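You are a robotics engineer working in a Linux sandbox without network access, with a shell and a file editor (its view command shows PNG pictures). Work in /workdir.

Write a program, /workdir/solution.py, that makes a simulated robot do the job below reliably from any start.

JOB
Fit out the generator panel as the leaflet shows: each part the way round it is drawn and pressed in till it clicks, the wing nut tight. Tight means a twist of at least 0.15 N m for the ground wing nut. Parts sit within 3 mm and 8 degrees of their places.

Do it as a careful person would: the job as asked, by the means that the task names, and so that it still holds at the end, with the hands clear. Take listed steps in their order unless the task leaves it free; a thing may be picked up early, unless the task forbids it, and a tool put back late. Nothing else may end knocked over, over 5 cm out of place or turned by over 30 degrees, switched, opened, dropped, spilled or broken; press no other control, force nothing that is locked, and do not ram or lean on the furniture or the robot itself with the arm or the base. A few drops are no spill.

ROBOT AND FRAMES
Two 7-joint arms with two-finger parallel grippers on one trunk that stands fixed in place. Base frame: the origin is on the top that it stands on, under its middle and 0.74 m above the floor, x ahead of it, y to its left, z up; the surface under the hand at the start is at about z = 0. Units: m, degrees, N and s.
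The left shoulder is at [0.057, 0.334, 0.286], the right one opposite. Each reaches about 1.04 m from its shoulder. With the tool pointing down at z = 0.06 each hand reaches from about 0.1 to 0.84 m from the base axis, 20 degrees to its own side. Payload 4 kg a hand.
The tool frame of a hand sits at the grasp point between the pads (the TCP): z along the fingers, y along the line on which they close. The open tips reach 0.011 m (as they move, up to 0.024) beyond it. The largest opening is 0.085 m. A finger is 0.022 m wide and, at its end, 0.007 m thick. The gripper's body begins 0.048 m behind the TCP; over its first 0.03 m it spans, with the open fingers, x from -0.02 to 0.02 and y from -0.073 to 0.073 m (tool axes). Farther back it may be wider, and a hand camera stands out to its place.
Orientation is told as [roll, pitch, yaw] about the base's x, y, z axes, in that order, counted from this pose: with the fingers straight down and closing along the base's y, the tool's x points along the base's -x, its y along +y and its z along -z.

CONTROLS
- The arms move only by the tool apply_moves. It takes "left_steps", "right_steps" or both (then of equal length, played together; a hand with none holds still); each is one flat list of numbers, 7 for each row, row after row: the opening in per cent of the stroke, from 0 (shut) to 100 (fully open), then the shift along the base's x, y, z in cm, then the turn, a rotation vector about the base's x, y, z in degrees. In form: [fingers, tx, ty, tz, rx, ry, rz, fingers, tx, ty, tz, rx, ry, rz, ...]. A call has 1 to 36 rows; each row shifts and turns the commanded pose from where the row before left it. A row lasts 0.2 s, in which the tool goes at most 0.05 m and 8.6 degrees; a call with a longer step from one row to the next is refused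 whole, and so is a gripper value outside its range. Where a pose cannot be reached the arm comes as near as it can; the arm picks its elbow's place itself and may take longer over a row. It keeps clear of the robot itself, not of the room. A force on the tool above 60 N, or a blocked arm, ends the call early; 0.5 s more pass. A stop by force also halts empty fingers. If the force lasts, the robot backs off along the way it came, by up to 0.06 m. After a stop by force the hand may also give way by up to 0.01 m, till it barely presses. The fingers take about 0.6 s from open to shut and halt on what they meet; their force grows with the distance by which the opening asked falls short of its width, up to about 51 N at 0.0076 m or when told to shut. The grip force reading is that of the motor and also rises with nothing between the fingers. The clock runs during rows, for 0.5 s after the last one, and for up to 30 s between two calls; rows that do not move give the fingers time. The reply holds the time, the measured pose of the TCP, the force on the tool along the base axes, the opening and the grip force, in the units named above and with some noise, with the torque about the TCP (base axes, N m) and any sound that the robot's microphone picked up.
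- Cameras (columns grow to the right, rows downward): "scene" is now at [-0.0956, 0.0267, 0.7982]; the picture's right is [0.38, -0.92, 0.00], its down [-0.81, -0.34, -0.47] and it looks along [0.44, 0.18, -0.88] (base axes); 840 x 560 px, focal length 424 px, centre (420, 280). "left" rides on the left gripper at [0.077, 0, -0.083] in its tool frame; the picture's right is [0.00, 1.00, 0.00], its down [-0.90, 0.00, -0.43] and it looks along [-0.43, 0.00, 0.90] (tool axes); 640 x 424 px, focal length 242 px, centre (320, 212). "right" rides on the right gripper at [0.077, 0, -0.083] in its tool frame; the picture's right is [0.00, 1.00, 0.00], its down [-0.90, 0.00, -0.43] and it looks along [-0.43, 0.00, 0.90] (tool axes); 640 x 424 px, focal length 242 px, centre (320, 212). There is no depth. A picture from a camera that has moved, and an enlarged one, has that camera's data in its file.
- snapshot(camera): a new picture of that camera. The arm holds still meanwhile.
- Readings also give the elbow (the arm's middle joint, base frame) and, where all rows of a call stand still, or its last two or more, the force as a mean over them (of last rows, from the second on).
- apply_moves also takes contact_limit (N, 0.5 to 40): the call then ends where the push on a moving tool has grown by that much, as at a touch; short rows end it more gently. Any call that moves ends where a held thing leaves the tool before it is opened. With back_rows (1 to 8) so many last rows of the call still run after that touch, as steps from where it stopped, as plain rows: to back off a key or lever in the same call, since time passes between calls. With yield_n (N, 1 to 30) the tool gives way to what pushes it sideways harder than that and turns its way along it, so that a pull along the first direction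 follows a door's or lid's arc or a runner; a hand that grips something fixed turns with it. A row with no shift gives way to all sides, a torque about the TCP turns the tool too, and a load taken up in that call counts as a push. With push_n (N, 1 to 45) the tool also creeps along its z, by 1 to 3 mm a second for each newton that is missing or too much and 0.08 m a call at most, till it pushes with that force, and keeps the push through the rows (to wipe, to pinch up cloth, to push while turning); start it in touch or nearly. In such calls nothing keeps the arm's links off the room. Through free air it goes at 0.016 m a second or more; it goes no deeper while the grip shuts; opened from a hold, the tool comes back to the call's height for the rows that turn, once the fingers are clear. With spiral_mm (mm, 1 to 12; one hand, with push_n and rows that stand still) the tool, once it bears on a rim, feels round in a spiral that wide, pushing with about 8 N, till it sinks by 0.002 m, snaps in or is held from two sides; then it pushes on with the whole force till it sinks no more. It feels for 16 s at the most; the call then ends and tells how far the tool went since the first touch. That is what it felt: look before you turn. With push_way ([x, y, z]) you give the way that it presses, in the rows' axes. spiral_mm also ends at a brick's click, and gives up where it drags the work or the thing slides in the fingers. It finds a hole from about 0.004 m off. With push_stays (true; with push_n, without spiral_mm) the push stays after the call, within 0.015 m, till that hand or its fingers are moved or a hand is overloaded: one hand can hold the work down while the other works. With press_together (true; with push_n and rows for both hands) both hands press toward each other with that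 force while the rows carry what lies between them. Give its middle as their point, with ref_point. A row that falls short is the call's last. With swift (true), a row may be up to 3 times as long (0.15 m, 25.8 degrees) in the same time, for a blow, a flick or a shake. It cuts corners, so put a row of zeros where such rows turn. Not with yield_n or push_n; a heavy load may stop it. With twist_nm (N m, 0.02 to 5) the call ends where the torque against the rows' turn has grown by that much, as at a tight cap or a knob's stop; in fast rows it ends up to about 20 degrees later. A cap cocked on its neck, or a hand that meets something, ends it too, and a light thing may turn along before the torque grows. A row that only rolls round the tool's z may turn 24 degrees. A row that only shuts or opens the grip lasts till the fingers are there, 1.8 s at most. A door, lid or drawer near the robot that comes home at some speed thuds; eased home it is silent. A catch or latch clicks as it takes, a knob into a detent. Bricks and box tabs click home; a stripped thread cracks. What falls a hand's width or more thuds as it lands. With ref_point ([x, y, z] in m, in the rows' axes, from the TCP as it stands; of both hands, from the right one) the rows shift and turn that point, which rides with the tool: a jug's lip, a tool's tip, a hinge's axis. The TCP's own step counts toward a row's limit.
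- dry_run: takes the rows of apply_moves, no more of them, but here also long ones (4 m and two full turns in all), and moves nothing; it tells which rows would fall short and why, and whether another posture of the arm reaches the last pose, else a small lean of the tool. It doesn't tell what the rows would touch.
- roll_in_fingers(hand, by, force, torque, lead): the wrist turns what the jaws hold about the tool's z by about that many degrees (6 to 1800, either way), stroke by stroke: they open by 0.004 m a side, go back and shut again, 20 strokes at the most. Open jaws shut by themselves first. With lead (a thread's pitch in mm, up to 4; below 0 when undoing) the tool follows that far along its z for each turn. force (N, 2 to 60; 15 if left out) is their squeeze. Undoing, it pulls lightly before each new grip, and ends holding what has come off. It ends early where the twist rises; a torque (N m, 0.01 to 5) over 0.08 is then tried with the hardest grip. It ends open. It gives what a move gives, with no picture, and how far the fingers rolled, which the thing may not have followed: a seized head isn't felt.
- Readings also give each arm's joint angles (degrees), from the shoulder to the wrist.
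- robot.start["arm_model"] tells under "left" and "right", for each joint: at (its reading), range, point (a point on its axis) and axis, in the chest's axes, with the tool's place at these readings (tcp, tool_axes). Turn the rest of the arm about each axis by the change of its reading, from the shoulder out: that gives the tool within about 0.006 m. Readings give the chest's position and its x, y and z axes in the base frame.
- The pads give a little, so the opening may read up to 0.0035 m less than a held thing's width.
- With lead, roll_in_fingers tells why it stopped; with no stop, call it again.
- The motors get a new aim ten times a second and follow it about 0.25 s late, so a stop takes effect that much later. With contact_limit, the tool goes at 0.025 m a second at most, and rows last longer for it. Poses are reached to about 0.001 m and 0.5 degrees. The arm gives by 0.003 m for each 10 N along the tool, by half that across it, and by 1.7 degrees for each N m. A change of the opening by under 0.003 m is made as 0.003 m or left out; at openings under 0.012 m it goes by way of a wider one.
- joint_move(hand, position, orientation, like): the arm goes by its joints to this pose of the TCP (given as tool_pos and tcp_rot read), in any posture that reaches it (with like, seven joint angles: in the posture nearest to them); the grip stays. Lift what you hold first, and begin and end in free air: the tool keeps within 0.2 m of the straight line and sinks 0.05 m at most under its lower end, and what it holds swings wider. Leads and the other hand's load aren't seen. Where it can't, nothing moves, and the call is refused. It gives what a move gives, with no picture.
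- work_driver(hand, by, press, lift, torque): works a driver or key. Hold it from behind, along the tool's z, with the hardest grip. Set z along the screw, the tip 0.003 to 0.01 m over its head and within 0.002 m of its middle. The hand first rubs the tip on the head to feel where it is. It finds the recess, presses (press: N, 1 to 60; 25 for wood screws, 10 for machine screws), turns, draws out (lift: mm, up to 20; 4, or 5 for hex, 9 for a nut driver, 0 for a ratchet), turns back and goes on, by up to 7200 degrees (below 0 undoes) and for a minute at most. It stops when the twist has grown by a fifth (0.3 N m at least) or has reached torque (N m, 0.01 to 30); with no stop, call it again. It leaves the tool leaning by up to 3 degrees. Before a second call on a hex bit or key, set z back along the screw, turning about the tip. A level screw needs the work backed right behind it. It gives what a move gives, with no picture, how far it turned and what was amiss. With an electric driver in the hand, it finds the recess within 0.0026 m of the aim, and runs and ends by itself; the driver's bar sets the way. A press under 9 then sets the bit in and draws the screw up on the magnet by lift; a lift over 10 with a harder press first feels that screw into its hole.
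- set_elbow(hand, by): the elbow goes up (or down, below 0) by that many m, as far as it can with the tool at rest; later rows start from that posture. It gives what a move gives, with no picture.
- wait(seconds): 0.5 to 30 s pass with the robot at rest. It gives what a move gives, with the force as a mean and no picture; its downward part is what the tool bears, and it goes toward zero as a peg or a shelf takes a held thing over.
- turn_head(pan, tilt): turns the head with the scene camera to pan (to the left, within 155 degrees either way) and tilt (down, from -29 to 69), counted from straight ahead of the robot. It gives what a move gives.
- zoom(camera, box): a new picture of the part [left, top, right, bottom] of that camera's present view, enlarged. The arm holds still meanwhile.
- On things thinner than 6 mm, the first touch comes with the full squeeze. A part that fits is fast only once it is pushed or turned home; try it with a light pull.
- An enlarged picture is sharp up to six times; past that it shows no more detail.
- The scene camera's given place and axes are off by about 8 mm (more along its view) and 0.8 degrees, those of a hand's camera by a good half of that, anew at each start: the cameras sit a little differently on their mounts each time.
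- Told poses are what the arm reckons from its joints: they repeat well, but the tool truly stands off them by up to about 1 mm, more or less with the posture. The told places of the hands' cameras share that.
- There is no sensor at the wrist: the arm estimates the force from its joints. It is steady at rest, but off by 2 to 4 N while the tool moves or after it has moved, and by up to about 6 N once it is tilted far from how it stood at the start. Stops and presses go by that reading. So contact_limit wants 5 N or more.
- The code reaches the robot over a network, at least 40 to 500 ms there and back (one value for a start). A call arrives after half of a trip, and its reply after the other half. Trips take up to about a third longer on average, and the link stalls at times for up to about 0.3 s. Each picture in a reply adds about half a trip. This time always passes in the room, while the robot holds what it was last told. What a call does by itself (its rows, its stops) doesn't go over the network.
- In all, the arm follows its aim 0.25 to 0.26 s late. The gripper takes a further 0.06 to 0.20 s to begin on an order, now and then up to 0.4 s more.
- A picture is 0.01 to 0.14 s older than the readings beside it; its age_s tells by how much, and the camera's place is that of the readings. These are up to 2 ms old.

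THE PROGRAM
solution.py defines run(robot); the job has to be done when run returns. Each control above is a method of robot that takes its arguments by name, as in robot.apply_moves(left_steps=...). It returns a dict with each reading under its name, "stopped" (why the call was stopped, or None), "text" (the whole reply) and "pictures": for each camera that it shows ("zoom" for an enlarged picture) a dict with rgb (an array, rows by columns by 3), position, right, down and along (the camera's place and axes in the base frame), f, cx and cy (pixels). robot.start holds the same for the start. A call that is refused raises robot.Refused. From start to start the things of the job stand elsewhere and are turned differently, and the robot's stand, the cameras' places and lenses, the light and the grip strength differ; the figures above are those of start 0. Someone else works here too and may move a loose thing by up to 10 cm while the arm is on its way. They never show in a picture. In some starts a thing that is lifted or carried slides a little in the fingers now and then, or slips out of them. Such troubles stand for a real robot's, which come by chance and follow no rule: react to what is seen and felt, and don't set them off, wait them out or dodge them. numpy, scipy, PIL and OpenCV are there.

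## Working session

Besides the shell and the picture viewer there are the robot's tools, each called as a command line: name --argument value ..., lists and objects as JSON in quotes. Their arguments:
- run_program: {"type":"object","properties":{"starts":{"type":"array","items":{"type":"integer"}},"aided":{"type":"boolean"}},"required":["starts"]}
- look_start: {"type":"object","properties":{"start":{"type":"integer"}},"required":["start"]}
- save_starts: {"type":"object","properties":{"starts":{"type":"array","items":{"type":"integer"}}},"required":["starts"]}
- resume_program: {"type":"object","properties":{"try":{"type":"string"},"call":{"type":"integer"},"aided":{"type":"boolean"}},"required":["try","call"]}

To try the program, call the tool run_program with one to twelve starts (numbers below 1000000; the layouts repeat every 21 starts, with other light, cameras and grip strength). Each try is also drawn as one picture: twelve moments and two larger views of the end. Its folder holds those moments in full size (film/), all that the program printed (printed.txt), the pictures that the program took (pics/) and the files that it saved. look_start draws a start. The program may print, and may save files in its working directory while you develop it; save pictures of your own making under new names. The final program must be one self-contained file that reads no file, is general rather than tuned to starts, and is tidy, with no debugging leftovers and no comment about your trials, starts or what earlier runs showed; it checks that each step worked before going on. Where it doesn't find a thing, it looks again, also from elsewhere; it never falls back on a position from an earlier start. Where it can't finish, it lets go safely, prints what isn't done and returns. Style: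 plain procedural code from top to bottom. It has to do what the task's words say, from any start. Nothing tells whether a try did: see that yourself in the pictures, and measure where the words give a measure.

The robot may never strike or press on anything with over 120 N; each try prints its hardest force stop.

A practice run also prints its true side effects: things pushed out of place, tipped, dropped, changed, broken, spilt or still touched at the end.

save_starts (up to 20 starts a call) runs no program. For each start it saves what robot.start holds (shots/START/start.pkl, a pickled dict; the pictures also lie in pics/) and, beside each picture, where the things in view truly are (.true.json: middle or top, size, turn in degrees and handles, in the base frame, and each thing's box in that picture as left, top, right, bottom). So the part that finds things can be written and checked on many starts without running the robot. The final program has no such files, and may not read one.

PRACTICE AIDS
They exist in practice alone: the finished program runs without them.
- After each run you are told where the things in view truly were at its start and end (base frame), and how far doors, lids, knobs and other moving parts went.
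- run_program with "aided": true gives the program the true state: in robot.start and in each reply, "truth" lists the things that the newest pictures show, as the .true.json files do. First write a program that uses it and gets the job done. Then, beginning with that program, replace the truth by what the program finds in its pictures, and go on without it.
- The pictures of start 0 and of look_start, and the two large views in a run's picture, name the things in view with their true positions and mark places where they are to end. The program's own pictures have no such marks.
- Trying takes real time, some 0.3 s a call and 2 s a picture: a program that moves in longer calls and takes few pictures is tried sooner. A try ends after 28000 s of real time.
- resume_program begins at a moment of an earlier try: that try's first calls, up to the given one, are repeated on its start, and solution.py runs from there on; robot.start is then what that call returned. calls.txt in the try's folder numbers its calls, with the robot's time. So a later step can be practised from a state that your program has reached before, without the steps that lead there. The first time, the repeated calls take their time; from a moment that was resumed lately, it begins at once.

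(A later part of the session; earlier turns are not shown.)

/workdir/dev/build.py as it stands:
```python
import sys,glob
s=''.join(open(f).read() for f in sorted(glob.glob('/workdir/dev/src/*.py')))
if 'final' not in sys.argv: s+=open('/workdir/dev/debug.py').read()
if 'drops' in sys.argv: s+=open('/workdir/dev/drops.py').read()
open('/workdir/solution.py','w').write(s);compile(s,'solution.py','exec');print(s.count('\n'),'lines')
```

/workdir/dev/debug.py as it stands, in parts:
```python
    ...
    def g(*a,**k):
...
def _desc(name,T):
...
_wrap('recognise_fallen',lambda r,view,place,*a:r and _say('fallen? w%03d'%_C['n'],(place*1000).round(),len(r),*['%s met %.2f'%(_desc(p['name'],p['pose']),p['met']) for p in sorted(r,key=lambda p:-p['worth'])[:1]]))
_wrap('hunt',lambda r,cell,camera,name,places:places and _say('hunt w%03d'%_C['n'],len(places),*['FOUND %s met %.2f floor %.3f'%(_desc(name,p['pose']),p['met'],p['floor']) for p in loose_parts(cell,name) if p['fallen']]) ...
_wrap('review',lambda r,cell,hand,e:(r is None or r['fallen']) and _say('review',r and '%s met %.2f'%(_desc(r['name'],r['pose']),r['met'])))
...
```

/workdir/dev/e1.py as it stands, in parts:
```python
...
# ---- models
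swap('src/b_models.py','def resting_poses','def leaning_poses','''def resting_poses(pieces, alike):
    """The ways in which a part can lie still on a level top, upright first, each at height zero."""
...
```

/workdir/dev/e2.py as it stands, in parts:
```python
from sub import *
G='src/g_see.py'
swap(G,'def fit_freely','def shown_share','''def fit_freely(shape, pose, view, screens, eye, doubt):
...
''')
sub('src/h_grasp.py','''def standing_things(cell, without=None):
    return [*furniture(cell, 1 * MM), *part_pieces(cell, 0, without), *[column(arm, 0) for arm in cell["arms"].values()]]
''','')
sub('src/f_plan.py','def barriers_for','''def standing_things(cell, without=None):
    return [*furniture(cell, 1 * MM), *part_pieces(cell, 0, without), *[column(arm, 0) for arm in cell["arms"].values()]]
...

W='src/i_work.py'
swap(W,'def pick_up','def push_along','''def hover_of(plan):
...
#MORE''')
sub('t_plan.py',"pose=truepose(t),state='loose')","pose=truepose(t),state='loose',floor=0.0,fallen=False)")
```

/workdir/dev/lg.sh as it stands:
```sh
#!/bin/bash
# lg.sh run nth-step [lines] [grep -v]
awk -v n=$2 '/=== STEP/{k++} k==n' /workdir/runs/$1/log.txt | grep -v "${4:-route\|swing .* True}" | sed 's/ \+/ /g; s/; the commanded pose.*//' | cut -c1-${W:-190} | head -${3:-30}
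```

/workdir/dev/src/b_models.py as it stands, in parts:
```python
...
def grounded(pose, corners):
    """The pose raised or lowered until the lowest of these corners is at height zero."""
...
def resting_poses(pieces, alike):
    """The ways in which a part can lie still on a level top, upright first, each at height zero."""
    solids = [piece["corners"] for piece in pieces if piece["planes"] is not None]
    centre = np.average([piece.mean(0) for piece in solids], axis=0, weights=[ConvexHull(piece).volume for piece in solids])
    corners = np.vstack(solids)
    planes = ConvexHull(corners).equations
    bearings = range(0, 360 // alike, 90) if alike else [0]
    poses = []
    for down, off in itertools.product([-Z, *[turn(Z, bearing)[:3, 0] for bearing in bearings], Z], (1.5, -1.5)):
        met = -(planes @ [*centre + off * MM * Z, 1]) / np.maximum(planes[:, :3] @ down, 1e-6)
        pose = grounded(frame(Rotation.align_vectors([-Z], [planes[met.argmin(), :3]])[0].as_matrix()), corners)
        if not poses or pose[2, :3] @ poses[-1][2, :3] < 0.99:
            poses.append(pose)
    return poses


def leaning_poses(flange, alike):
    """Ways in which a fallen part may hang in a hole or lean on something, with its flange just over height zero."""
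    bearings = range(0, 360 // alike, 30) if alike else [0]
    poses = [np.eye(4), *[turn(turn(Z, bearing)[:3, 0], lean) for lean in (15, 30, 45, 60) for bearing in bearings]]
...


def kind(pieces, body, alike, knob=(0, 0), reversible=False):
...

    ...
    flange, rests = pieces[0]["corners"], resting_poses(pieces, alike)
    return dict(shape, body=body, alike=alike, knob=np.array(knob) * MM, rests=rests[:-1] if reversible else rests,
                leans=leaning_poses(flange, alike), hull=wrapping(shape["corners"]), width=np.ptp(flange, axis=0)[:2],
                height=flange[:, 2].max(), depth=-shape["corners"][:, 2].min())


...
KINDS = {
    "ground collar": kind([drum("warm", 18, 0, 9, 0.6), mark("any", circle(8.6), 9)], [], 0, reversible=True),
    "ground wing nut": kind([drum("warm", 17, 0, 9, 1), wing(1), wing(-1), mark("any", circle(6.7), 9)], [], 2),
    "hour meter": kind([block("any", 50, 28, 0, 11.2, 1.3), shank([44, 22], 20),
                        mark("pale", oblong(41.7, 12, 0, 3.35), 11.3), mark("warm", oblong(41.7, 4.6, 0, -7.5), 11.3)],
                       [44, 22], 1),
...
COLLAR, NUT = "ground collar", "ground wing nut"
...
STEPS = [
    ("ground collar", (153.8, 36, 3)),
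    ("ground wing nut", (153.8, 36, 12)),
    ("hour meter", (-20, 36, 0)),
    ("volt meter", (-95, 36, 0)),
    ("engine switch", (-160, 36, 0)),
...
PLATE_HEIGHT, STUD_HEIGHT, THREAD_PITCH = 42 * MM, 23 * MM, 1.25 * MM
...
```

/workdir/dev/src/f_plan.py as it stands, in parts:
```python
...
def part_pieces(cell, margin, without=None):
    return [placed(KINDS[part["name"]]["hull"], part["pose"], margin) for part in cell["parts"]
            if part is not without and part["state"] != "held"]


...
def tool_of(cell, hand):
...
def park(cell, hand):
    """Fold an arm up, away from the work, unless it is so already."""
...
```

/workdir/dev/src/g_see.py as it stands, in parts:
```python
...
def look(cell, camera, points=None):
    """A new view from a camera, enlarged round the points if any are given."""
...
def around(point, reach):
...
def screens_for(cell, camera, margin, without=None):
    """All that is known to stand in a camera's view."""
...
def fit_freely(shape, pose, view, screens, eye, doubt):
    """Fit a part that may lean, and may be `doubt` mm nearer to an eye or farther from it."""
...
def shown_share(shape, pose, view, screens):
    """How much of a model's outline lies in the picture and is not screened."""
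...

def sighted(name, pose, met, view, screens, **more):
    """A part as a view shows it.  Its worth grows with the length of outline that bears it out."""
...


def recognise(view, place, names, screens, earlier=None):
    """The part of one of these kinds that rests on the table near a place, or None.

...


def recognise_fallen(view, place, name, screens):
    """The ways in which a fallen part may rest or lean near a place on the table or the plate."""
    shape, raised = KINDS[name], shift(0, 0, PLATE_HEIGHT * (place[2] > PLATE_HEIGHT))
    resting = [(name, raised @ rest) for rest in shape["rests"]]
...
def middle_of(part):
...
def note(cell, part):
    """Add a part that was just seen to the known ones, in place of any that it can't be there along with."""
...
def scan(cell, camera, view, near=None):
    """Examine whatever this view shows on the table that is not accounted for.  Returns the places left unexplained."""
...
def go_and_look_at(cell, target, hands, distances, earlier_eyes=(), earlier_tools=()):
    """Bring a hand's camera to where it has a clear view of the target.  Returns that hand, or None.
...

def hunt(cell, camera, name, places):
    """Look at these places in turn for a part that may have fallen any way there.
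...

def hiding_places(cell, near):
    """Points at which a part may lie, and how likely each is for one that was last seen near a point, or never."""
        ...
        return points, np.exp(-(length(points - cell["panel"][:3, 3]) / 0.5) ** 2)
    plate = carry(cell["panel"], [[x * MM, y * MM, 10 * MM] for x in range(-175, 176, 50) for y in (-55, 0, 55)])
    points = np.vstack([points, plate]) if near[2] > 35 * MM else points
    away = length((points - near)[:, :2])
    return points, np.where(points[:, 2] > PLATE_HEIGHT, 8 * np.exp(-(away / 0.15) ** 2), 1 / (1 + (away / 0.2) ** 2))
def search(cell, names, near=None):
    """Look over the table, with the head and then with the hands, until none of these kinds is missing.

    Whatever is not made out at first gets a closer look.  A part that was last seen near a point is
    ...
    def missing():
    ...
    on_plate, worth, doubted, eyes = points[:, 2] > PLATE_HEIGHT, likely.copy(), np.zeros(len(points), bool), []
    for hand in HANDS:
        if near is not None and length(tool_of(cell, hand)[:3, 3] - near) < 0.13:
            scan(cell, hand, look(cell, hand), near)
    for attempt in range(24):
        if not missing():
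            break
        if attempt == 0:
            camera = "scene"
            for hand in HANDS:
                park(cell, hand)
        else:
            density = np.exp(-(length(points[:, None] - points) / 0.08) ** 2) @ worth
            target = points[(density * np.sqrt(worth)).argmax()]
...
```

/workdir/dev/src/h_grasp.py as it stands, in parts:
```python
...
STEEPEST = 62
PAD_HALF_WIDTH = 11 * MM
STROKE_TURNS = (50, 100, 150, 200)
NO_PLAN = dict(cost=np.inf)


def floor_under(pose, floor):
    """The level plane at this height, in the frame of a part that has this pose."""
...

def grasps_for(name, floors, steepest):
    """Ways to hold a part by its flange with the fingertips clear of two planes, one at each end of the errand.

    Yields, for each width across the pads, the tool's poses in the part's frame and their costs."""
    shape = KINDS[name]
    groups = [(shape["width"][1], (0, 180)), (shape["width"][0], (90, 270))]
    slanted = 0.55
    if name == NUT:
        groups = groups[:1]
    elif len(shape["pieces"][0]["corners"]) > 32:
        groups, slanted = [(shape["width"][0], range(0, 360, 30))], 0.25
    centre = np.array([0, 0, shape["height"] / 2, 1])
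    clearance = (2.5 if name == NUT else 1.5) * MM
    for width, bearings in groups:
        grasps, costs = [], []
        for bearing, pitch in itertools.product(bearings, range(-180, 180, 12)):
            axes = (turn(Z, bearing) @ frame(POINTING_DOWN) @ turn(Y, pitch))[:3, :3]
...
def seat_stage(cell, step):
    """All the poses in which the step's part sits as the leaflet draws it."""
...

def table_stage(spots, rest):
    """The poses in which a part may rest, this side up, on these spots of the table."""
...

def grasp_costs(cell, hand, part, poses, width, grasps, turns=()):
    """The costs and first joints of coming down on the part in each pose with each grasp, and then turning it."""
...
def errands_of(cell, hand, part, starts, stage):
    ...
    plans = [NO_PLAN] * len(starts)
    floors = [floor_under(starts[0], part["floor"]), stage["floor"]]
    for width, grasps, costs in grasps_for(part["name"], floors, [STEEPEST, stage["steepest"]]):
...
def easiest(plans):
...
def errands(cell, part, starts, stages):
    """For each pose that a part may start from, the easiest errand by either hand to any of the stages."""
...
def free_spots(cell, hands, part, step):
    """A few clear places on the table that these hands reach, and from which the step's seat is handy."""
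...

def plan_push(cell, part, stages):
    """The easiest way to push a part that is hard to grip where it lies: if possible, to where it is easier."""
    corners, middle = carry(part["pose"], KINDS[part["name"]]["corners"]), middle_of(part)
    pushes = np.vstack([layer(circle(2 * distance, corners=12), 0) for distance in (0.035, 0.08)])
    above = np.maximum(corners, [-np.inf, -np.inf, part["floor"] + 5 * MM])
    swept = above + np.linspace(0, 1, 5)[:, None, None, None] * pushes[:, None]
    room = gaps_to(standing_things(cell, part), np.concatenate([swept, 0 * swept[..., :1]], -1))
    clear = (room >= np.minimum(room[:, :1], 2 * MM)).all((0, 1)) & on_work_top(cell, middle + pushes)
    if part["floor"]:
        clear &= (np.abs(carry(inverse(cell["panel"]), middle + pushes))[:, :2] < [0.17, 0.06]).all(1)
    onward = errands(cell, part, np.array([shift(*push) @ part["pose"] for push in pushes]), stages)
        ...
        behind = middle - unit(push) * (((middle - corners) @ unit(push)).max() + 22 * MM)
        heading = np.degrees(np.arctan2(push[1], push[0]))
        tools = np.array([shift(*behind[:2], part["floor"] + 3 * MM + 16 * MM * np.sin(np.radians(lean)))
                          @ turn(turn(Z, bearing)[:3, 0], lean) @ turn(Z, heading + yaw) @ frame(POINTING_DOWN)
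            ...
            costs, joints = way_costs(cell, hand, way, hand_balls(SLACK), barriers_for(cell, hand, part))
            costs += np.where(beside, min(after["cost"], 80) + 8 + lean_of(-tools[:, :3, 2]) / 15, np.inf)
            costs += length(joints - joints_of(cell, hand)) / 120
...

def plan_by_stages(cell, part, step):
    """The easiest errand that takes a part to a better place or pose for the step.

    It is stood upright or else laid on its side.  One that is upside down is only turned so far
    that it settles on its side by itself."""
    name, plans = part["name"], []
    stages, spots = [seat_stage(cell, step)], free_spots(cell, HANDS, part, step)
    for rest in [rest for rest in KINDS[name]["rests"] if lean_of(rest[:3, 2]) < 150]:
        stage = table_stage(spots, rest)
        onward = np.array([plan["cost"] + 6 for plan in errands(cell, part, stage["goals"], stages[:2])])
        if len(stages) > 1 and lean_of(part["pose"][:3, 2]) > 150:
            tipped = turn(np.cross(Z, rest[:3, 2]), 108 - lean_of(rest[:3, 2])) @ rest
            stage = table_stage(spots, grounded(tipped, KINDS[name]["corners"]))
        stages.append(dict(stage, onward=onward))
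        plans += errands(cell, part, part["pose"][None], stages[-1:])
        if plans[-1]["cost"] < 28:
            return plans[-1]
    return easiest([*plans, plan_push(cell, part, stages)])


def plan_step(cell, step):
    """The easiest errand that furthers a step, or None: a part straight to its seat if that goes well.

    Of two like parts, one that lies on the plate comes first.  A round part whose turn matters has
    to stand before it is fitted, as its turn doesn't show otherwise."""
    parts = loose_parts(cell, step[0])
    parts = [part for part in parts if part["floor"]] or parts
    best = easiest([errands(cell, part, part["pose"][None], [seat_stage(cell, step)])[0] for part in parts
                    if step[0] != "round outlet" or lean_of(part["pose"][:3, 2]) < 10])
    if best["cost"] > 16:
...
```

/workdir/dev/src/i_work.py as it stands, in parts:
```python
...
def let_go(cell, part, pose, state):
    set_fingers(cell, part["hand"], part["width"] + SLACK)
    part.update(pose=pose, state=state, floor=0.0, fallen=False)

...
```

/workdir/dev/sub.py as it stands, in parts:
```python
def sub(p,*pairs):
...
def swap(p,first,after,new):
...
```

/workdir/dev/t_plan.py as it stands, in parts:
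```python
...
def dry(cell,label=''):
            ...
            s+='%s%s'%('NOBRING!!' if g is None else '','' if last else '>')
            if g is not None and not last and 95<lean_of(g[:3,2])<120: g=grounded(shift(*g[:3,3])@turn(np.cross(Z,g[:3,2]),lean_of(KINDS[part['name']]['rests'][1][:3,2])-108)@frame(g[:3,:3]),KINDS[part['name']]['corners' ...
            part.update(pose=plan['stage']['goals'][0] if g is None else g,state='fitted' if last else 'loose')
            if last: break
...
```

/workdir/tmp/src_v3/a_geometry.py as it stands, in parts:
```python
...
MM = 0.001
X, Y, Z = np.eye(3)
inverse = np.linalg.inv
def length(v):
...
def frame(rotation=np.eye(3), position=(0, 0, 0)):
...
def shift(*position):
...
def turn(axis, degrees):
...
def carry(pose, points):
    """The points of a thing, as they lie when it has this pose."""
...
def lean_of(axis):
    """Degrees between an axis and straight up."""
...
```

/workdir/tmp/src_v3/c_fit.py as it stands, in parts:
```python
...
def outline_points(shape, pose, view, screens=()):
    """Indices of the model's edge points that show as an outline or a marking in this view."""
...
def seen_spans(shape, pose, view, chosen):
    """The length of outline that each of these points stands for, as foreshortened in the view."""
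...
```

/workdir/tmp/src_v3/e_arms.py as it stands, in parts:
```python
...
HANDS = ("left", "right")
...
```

```bash
cd /workdir/dev; cat > e3.py <<'EOF'
from sub import *
swap('src/b_models.py','''    bearings = range(0, 360 // alike, 90) if alike else [0]
    poses = []''','def leaning_poses','''    bearings = range(0, 360 // alike, 90) if alike else [0]
    downs = [carry(turn(Z, bearing) @ turn(Y, -lean), -Z) for lean in (0, 90, 155, 180) for bearing in bearings]
    poses = []
    for down, off in itertools.product(downs, (1.5, -1.5)):
        for _ in range(6):  # roll on to the face that lies under the centre of weight
            down = planes[(-(planes @ [*centre + off * MM * Z, 1]) / np.maximum(planes[:, :3] @ down, 1e-6)).argmin(), :3]
        if all(pose[2, :3] @ down > -0.99 for pose in poses):
            poses.append(grounded(frame(Rotation.align_vectors([-Z], [down])[0].as_matrix()), corners))
    return poses


''')
sub('src/b_models.py','''    return dict(shape, body=body, alike=alike, knob=np.array(knob) * MM, rests=rests[:-1] if reversible else rests,
''','''    return dict(shape, body=body, alike=alike, knob=np.array(knob) * MM, round=len(flange) > 32,
                rests=[rest for rest in rests if not reversible or lean_of(rest[:3, 2]) < 100],
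''')
G='src/g_see.py'
swap(G,'def sighted','def recognise(','''def sighted(name, pose, met, view, screens, fallen):
    """A part as a view shows it.  Its worth grows with the length of outline that bears it out.

    One that looks the same however it is spun is always taken to be spun the same way."""
    shape = KINDS[name]
    shown = seen_spans(shape, pose, view, outline_points(shape, pose, view, screens)).sum()
    if shape["alike"] == 0:
        x, y, _ = (-Z if 10 < lean_of(pose[:3, 2]) < 170 else X) @ pose[:3, :3]
        pose = pose @ turn(Z, np.degrees(np.arctan2(y, x)))
    floor = PLATE_HEIGHT * (carry(pose, shape["height"] / 2 * Z)[2] > PLATE_HEIGHT - 4 * MM)
    return dict(name=name, pose=pose, state="loose", fallen=fallen, met=met, share=shown_share(shape, pose, view, screens),
                floor=max(floor, carry(pose, shape["corners"])[:, 2].min() - 0.5 * MM), worth=shown * (met - 0.45))


''')
sub(G,'shift(0, 0, PLATE_HEIGHT * (place[2] > PLATE_HEIGHT))','shift(0, 0, (place[2] - 10 * MM) * (place[2] > PLATE_HEIGHT))')
swap(G,'def hunt','def hiding_places','''def confirm(cell, guesses, eye):
    """Put guesses at how a fallen part lies to the test from a second side.  Returns the best, or None.

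    That also tells how far off the part is from the eye that first saw it."""
    name, place = guesses[0]["name"], middle_of(guesses[0])
    camera = go_and_look_at(cell, place, HANDS, (0.2, 0.26), earlier_eyes=[eye])
    if camera is None:
        return None
    view, screens = look(cell, camera, around(place, 0.05)), screens_for(cell, camera, 1 * MM)
    found = []
    for guess in guesses[:8]:
        part = sighted(name, *fit_freely(KINDS[name], guess["pose"], view, screens, eye, 8), view, screens, fallen=True)
        if part["met"] + guess["met"] > 1.24 and part["met"] > 0.55 and part["share"] > 0.5:
            found.append(dict(part, worth=part["worth"] + guess["worth"]))
    return max(found, key=lambda part: part["worth"], default=None)


def hunt(cell, camera, name, places):
    """Look at these places in turn for a part that may have fallen any way there."""
    eye, guesses = cell["wide"][camera]["pose"][:3, 3], []
    for place in places:
        guesses += recognise_fallen(look(cell, camera, around(place, 0.06)), place, name, screens_for(cell, camera, 1 * MM))
        if any(guess["met"] > 0.82 for guess in guesses):
            break
    guesses.sort(key=lambda guess: -guess["worth"])
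    for _ in range(3):
        alike = [length(middle_of(guess) - middle_of(guesses[0])) < 0.025 for guess in guesses]
        part = guesses and confirm(cell, list(itertools.compress(guesses, alike)), eye)
        if part:
            note(cell, part)
            return
        guesses = [guess for guess, tested in zip(guesses, alike) if not tested]


''')
sub(G,'''    plate = carry(cell["panel"], [[x * MM, y * MM, 10 * MM] for x in range(-175, 176, 50) for y in (-55, 0, 55)])
    points = np.vstack([points, plate]) if near[2] > 35 * MM else points
''','''    if near[2] > 35 * MM:
        plate = [[x, y, 0] for x in range(-175, 176, 50) for y in (-55, 0, 55)] + [seat for _, seat in STEPS if seat[2]]
        points = np.vstack([points, carry(cell["panel"], (plate + 10 * Z) * MM)])
''','''    for hand in HANDS:
        if near is not None and length(tool_of(cell, hand)[:3, 3] - near) < 0.13:
            scan(cell, hand, look(cell, hand), near)
    for attempt in range(24):
        if not missing():
            break
        if attempt == 0:
            camera = "scene"
            for hand in HANDS:
                park(cell, hand)
        else:
''','''    nearby = [hand for hand in HANDS if near is not None and length(tool_of(cell, hand)[:3, 3] - near) < 0.13]
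    for camera in [*nearby, "scene", *[None] * 22]:
        if not missing():
            break
        if camera == "scene":
            for hand in HANDS:
                park(cell, hand)
        elif camera is None:
''','''    """Look over the table, with the head and then with the hands, until none of these kinds is missing.
''','''    """Look over the table, with the head and with the hands, until none of these kinds is missing.
''')
H='src/h_grasp.py'
sub(H,'''    groups = [(shape["width"][1], (0, 180)), (shape["width"][0], (90, 270))]
    slanted = 0.55
    if name == NUT:
        groups = groups[:1]
    elif len(shape["pieces"][0]["corners"]) > 32:
        groups, slanted = [(shape["width"][0], range(0, 360, 30))], 0.25
    centre = np.array([0, 0, shape["height"] / 2, 1])
    clearance = (2.5 if name == NUT else 1.5) * MM
    for width, bearings in groups:
        grasps, costs = [], []
''','''    (across, along), middle, slanted = shape["width"], shape["height"] / 2, 0.55
    groups = [(along, (0, 180), middle), (across, (90, 270), middle)]
    if name == NUT:
        groups[1] = (2 * shape["half"][0], (90, 270) if min(steepest) > 1 else (), WING_TIPS)
    elif shape["round"]:
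        groups, slanted = [(across, range(0, 360, 30), middle)], 0.27
    clearance = (2.5 if name == NUT else 1.5) * MM
    for width, bearings, height in groups:
        centre, grasps, costs = np.array([0, 0, height, 1]), [], []
''','''    Yields, for each width''','''    A nut that is not to be turned may also be held by the tips of its wings.
    Yields, for each width''',
'PAD_HALF_WIDTH = 11 * MM\n','PAD_HALF_WIDTH = 11 * MM\nWING_TIPS = 13 * MM\n')
swap(H,'def table_stage','def grasp_costs','''def table_stage(spots, name, rest, before):
    """The poses in which a part that lay as before may be left on these spots of the table, to rest this side up.

    One that was upside down, or is squat and lay on its side, is turned only so far that it settles by itself."""
    if lean_of(before[:3, 2]) > (120 if KINDS[name]["depth"] else 45):
        short = min(27, lean_of((rest @ inverse(before))[:3, 2]) / 2)
        rest = grounded(rest @ turn(np.cross(before[2, :3], rest[2, :3]), short), KINDS[name]["corners"])
    goals = np.array([shift(*spot) @ turn(Z, yaw) @ rest for spot in spots for yaw in range(0, 360, 30)])
    return dict(goals=goals, onward=np.zeros(len(goals)), floor=floor_under(rest, 0), steepest=STEEPEST, turns=(), last=False)


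''')
swap(H,'def plan_by_stages','def plan_step','''def plan_by_stages(cell, part, step):
    """The easiest errand that takes a part to a better place or pose for the step: upright, or else on its side."""
    name, shape, spots = part["name"], KINDS[part["name"]], free_spots(cell, HANDS, part, step)

    def onward_from(rest, stages):
        starts = table_stage(spots, name, rest, np.eye(4))["goals"]
        return np.array([plan["cost"] + 6 for plan in errands(cell, dict(part, floor=0), starts, stages)])
    seat, upright = seat_stage(cell, step), shape["rests"][0]
    from_upright = onward_from(upright, [seat])
    stages = [dict(table_stage(spots, name, upright, part["pose"]), onward=from_upright)]
    plans = errands(cell, part, part["pose"][None], stages)
    for rest in [rest for rest in shape["rests"] if 45 < lean_of(rest[:3, 2]) < 100]:
        if easiest(plans)["cost"] < 28:
            break
        onward = onward_from(rest, [seat, dict(table_stage(spots, name, upright, rest), onward=from_upright)])
        spins = range(0, 360, 60) if shape["alike"] == 0 and lean_of(part["pose"][:3, 2]) > 120 else [0]
        sides = [dict(table_stage(spots, name, rest @ turn(Z, spin), part["pose"]), onward=onward) for spin in spins]
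        plans += errands(cell, part, part["pose"][None], sides)
        stages += sides[::2]
    if easiest(plans)["cost"] > 28:
        plans.append(plan_push(cell, part, [seat, *stages], spots))
    return easiest(plans)


''')
sub(H,'def plan_push(cell, part, stages):','def plan_push(cell, part, stages, spots):',
'''if possible, to where it is easier."""''','''to where it is easier, or towards a spot."""''',
'''    if part["floor"]:
''','''    if part["floor"] > 0.03:
''','''min(after["cost"], 80) + 8 + lean_of''','''min(after["cost"] + 8, astray) + lean_of''',
'''        heading = np.deg''','''        astray = 70 + 100 * length(spots - middle - push).min()
        heading = np.deg''',
'if part["floor"]] or parts','if part["floor"] > 0.03] or parts','lean_of(part["pose"][:3, 2]) < 10])','lean_of(part["pose"][:3, 2]) < 45])',
'to stand before it is fitted','to face up before it is fitted')
# the planned part is told apart by its pose, so that copies of it are no barrier to themselves
sub('src/f_plan.py','if part is not without and part["state"] != "held"]','if part["state"] != "held" and (without is None or part["pose"] is not without["pose"])]')
sub('src/i_work.py','table_stage(spots, rest)','table_stage(spots, part["name"], rest, np.eye(4))')
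sub('t_plan.py',"""            if g is not None and not last and 95<lean_of(g[:3,2])<120: g=grounded(shift(*g[:3,3])@turn(np.cross(Z,g[:3,2]),lean_of(KINDS[part['name']]['rests'][1][:3,2])-108)@frame(g[:3,:3]),KINDS[part['name']]['corners'])
""","""            if g is not None and not last:
                sh=KINDS[part['name']];rs=[r@turn(Z,a) for r in sh['rests'] for a in range(0,360,30 if sh['alike']==0 else 360//sh['alike']) if lean_of(r[:3,2])<100]
                u=max(rs,key=lambda r:r[2,:3]@g[2,:3])[2,:3];g=grounded(g@frame(Rotation.align_vectors([g[2,:3]],[u])[0].as_matrix()),sh['corners'])
                if sh['alike']==0 and lean_of(g[:3,2])>10: x,y,_=-Z@g[:3,:3];g=g@turn(Z,np.degrees(np.arctan2(y,x)))
""")
EOF
python3 e3.py && python3 build.py && cat > a.py <<'EOF'
from fake import *
for k,sh in KINDS.items(): print(k,[(round(lean_of(r[:3,2])),round(np.degrees(np.arctan2(-r[2,1],-r[2,0])))) for r in sh['rests']],sh['round'])
EOF
python3 a.py; export OMP_NUM_THREADS=1; (python3 t_mc.py 0 21 0.3 > ../tmp/mc0.txt 2>&1 &  python3 t_mc.py 42 63 0.3 > ../tmp/mc1.txt 2>&1 &) ; sleep 500; cat ../tmp/mc[01].txt | wc -l;  grep -h -A12 Traceback ../tmp/mc[01].txt
```

```text
2070 lines
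ground collar [(0, -180), (90, 0)] True
ground wing nut [(0, -180), (90, 90), (180, 0), (127, 90)] True
hour meter [(0, -180), (81, 0), (81, 90), (81, -180), (81, -90), (180, 0)] False
volt meter [(0, -180), (82, 0), (82, 90), (82, -180), (82, -90), (180, 0)] False
engine switch [(0, -180), (80, 0), (80, 90), (80, -180), (80, -90), (166, -90)] False
green pilot light [(0, -180), (90, 0), (75, 0), (180, 0)] True
orange pilot light [(0, -180), (90, 0), (75, 0), (180, 0)] True
square outlet [(0, -180), (81, 0), (81, 90), (81, -180), (81, -90), (180, 0)] False
reset breaker [(0, -180), (80, 0), (80, 90), (152, 90), (180, 0)] False
round outlet [(0, -180), (83, 0), (83, 90), (180, 0)] True
accessory port [(0, -180), (82, 0), (180, 0)] True
dust cap [(0, -180), (90, 0), (180, 0)] True
41
```

```bash
cd /workdir/dev; cat > t_mcs.py <<'EOF'
import sys,re
n=0;bad=0
for f in sys.argv[1:]:
    for l in open(f):
        if ' park ' not in l: print(l.rstrip());continue
        n+=1
        for s in re.split(r' (?=[a-z]+=)',l)[1:]:
            if 'NONE' in s or 'GAVEUP' in s or 'NOBRING' in s or s.count('NOROUTE')>3: print(l.split()[0],re.sub(r'\s+',' ',s)[:230]);bad+=1
print(n,'layouts',bad,'cpu',max(int(l.split()[-1]) for f in sys.argv[1:] for l in open(f) if ' park ' in l))
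EOF
python3 t_mcs.py ../tmp/mc[01].txt; cat > e4.py <<'EOF'
from sub import *
sub('src/f_plan.py','if part["state"] != "held" and (without is None or part["pose"] is not without["pose"])]','if part is not without and part["state"] != "held"]')
sub('src/g_see.py','''    floor = PLATE_HEIGHT * (carry(pose, shape["height"] / 2 * Z)[2] > PLATE_HEIGHT - 4 * MM)
    return dict(name=name, pose=pose, state="loose", fallen=fallen, met=met, share=shown_share(shape, pose, view, screens),
                floor=max(floor, carry(pose, shape["corners"])[:, 2].min() - 0.5 * MM), worth=shown * (met - 0.45))
''','''    return dict(name=name, pose=pose, state="loose", fallen=fallen, met=met, worth=shown * (met - 0.45),
                share=shown_share(shape, pose, view, screens))
''')
H='src/h_grasp.py'
swap(H,'def floor_under','def grasps_for','''def floor_height(name, pose):
    """The height of what a part rests on in this pose: the plate's, if it hangs in a hole."""
    shape = KINDS[name]
    over_plate = carry(pose, shape["height"] / 2 * Z)[2] > PLATE_HEIGHT - 4 * MM
    return max(carry(pose, shape["corners"])[:, 2].min(), PLATE_HEIGHT * over_plate)


def floor_under(name, pose):
    """The level plane on which a part rests in this pose, in its own frame."""
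    return pose[2] - [0, 0, 0, floor_height(name, pose)]


''')
sub(H,'floor_under(rest, 0)','floor_under(name, rest)','floor_under(starts[0], part["floor"])','floor_under(part["name"], starts[0])','dict(part, floor=0)','part',
'''    above = np.maximum(corners, [-np.inf, -np.inf, part["floor"] + 5 * MM])
''','''    floor = floor_height(part["name"], part["pose"])
    above = np.maximum(corners, [-np.inf, -np.inf, floor + 5 * MM])
''','    if part["floor"] > 0.03:\n','    if floor >= PLATE_HEIGHT:\n','part["floor"] + 3 * MM','floor + 3 * MM',
'if part["floor"] > 0.03] or parts','if floor_height(step[0], part["pose"]) >= PLATE_HEIGHT] or parts')
sub('src/i_work.py','floor=0.0, ','')
sub('debug.py',"met %.2f floor %.3f'%(_desc(name,p['pose']),p['met'],p['floor'])","met %.2f'%(_desc(name,p['pose']),p['met'])")
EOF
python3 e4.py; python3 build.py
```

```text
4 nut=r79/180PUSH[ 77 -21]>r74/180PUSH[77 21]>r73/180PUSH[-77 21]>r75/165PUSH[ 77 -21]>r73/180PUSH[-77 21]>r75/165PUSH[ 77 -21]>r73/180PUSH[-77 21]>r75/165PUSH[ 77 -21]>r73/180PUSH[-77 21]>GAVEUP!!
44 nut=l78/180PUSH[-57 57]>l74/180PUSH[-77 -21]>l77/180PUSH[77 21]>l74/180PUSH[-77 -21]>l77/180PUSH[77 21]>l74/180PUSH[-77 -21]>l77/180PUSH[77 21]>l74/180PUSH[-77 -21]>l77/180PUSH[77 21]>GAVEUP!!
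51 nut=l76/165PUSH[-57 -57]>l74/180PUSH[77 21]>l74/180PUSH[-77 -21]>l74/180PUSH[77 21]>l74/180PUSH[-77 -21]>l74/180PUSH[77 21]>l74/180PUSH[-77 -21]>l74/180PUSH[77 21]>l74/180PUSH[-77 -21]>GAVEUP!!
41 layouts 3 cpu 46
2077 lines
```

```bash
cd /workdir/dev; W=170 ./lg.sh 021_start16 6 14; W=170 ./lg.sh 021_start15 13 22 | tail -17;  W=170 ./lg.sh 021_start15 12 9; python3 build.py drops
```

```text
[ 672.6] === STEP ('green pilot light', (42, 36, 0)) call 325
[ 672.6] plan left cost 2.4 direct True pitch 0
[ 676.1] recognise w074 [563. 401. 12.] green pilot light at [562.8 400.8 11.9] yaw -0.0 lean 0 | true green pilot light d [-0.2 0.8 -1.1] yaw 63.0 tilt 0 met 0.75
[ 676.1] plan left cost 2.1 direct True pitch 0
[ 686.3] pick_up False F [-0.1 -0.4 -0.2] gap 30.8 width 21.9
[ 686.3] plan left cost 2.7 direct True pitch 0
[ 691.4] recognise w076 [563. 401. 12.] None
[ 691.4] recognise w077 [565. 452. 12.] green pilot light at [562.6 455.5 12.2] yaw -0.0 lean 0 | true green pilot light d [-0.4 0.5 -0.8] yaw 66.0 tilt 0 met 0.78
[ 691.4] review None
[ 691.4] plan left cost 3.1 direct True pitch 0
[ 699.6] recognise w079 [563. 456. 12.] green pilot light at [562.7 455.4 12.6] yaw 0.0 lean 0 | true green pilot light d [-0.3 0.4 -0.4] yaw 66.0 tilt 0 met 0.73
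[ 699.6] plan left cost 2.6 direct True pitch 0
[ 707.9] pick_up True F [ 0.3 0.4 -0.6] gap 22.0 width 21.9
[ 710.7] in hand w080 True [-1. -0.3 -1.2] [-0.4 -0. 0.1] green pilot light at [344. 160.2 111.1] yaw -14.8 lean 1 | true green pilot light d [-1. -0.8 -0.9] yaw 35.0 til
[2360.5] recognise w387 [195. -80. 17.] accessory port at [193.2 -79.6 16.2] yaw -0.0 lean 0 | true accessory port d [-0.8 0.4 -0.8] yaw 135.0 tilt 0 met 0.69
[2360.5] plan right cost 3.1 direct True pitch 0
[2369.7] pick_up True F [-0.6 -0.8 -1.9] gap 30.0 width 30.9
[2372.9] in hand w388 True [-0.7 0.7 0.6] [ 0.2 -0.1 0.1] accessory port at [259.1 152.3 106.5] yaw -29.7 lean 0 | true accessory port d [-0.9 0.3 -0.5] yaw 105.0 tilt 0
[2372.9] aim [-1.2 -0. 0.1] [-0. -0. -0.1]
[2379.3] press 8 {} z 67.8 [258.6 151.9] F [0.2 0.5 6.6] gap 30.0 
[2380.3] set_in True [-0.4 0.3 1.5] [ 0.1 -0. 0.1]
[2382.5] press 20 {} z 67.7 [258.8 152.4] F [-0.9 -4.5 20.2] gap 30.0 
[2384.6] press 32 {} z 65.9 [259.3 152.6] F [-3. -8.9 31.3] gap 30.0 
[2386.8] press 45 {} z 65.9 [259.4 152.7] F [ -4.9 -14.8 44.9] gap 30.0 
[2390.9] sits_right w389 True accessory port at [258.4 152.4 36.6] yaw -29.9 lean 0 | true accessory port d [-0.6 0.4 -1.4] yaw 105.0 tilt 0
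[2398.5] press 20 {} z 78.5 [258.3 153. ] F [-1.3 -5. 19.2] gap 15.2 
[2401.3] ! apply_moves None snap
[2401.3] press 32 {} z 77.5 [258.7 151.9] F [ -2.7 -11.2 30.2] gap 12.4 snap
[2402.4] ! apply_moves stopped in row 1 (right hand): the held thing left the tool
[2404.0] fingertips 0 snap
[2404.0] STEP DONE accessory port
[2289.2] === STEP ('round outlet', (27, -36, 0)) call 1057
[2289.2] plan right cost 2.5 direct True pitch 0
[2299.7] recognise w377 [137. 161. 18.] round outlet at [137.1 160.8 18.5] yaw 58.6 lean 0 | true round outlet d [-0.9 0.8 -0.5] yaw -62.0 tilt 0 met 0.83
[2299.7] recognise w378 [131. 228. 12.] None
[2299.7] plan right cost 1.3 direct True pitch 0
[2311.2] ! apply_moves stopped in row 4 (right hand): the held thing left the tool
[2313.7] pick_up False F [ 0.5 -0.2 0.2] gap 0.0 width 49.8
[2313.7] recognise w380 [123. 160. 12.] round outlet at [127.4 163.5 18.7] yaw 61.8 lean 0 | true round outlet d [-0.6 0.5 -0.3] yaw -58.0 tilt 0 met 0.84
[2313.7] recognise w381 [131. 228. 12.] None
2099 lines
```

```bash
cd /workdir; ls; ls dev dev/src; wc -l dev/src/*.py solution.py; ls runs | tail
```

```text
dev
pics
runs
shots
solution.py
start0
tmp
dev:
a.py
ba_panel.py
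build.py
cal0.py
common.py
debug.py
dims.py
dims2.py
drops.py
e1.py
e2.py
e3.py
e4.py
exp1.py
exp2.py
exp3.py
exp4.py
exp5.py
exp6.py
exp_head.py
fake.py
kin_test.py
leaf.py
lg.sh
lib0.py
mont.py
probe1.py
src
sub.py
t3.py
t4.py
t5.py
t_alt.py
t_cal.py
t_cal2.py
t_cal3.py
t_cal4.py
t_cal5.py
t_cap.py
t_cap2.py
t_col.py
t_collar.py
t_dim.py
t_fix.py
t_hand.py
t_held.py
t_inh.py
t_leaf.py
t_mast.py
t_mc.py
t_mcs.py
t_noise.py
t_none.py
t_np.py
t_plan.py
t_port.py
t_r2.py
t_rec.py
t_rec2.py
t_rec3.py
t_room.py
t_route.py
t_sum.py
t_true.py
t_x.py
vm.py
wv.py

dev/src:
a_geometry.py
b_models.py
c_fit.py
d_room.py
e_arms.py
f_plan.py
g_see.py
h_grasp.py
i_work.py
z_run.py
   143 dev/src/a_geometry.py
   140 dev/src/b_models.py
   156 dev/src/c_fit.py
    89 dev/src/d_room.py
   115 dev/src/e_arms.py
   291 dev/src/f_plan.py
   473 dev/src/g_see.py
   212 dev/src/h_grasp.py
   349 dev/src/i_work.py
    34 dev/src/z_run.py
  2099 solution.py
  4101 total
019_start6
019_start7
019_start9
020_start15
021_start12
021_start15
021_start16
021_start2
021_start3
021_start7
```

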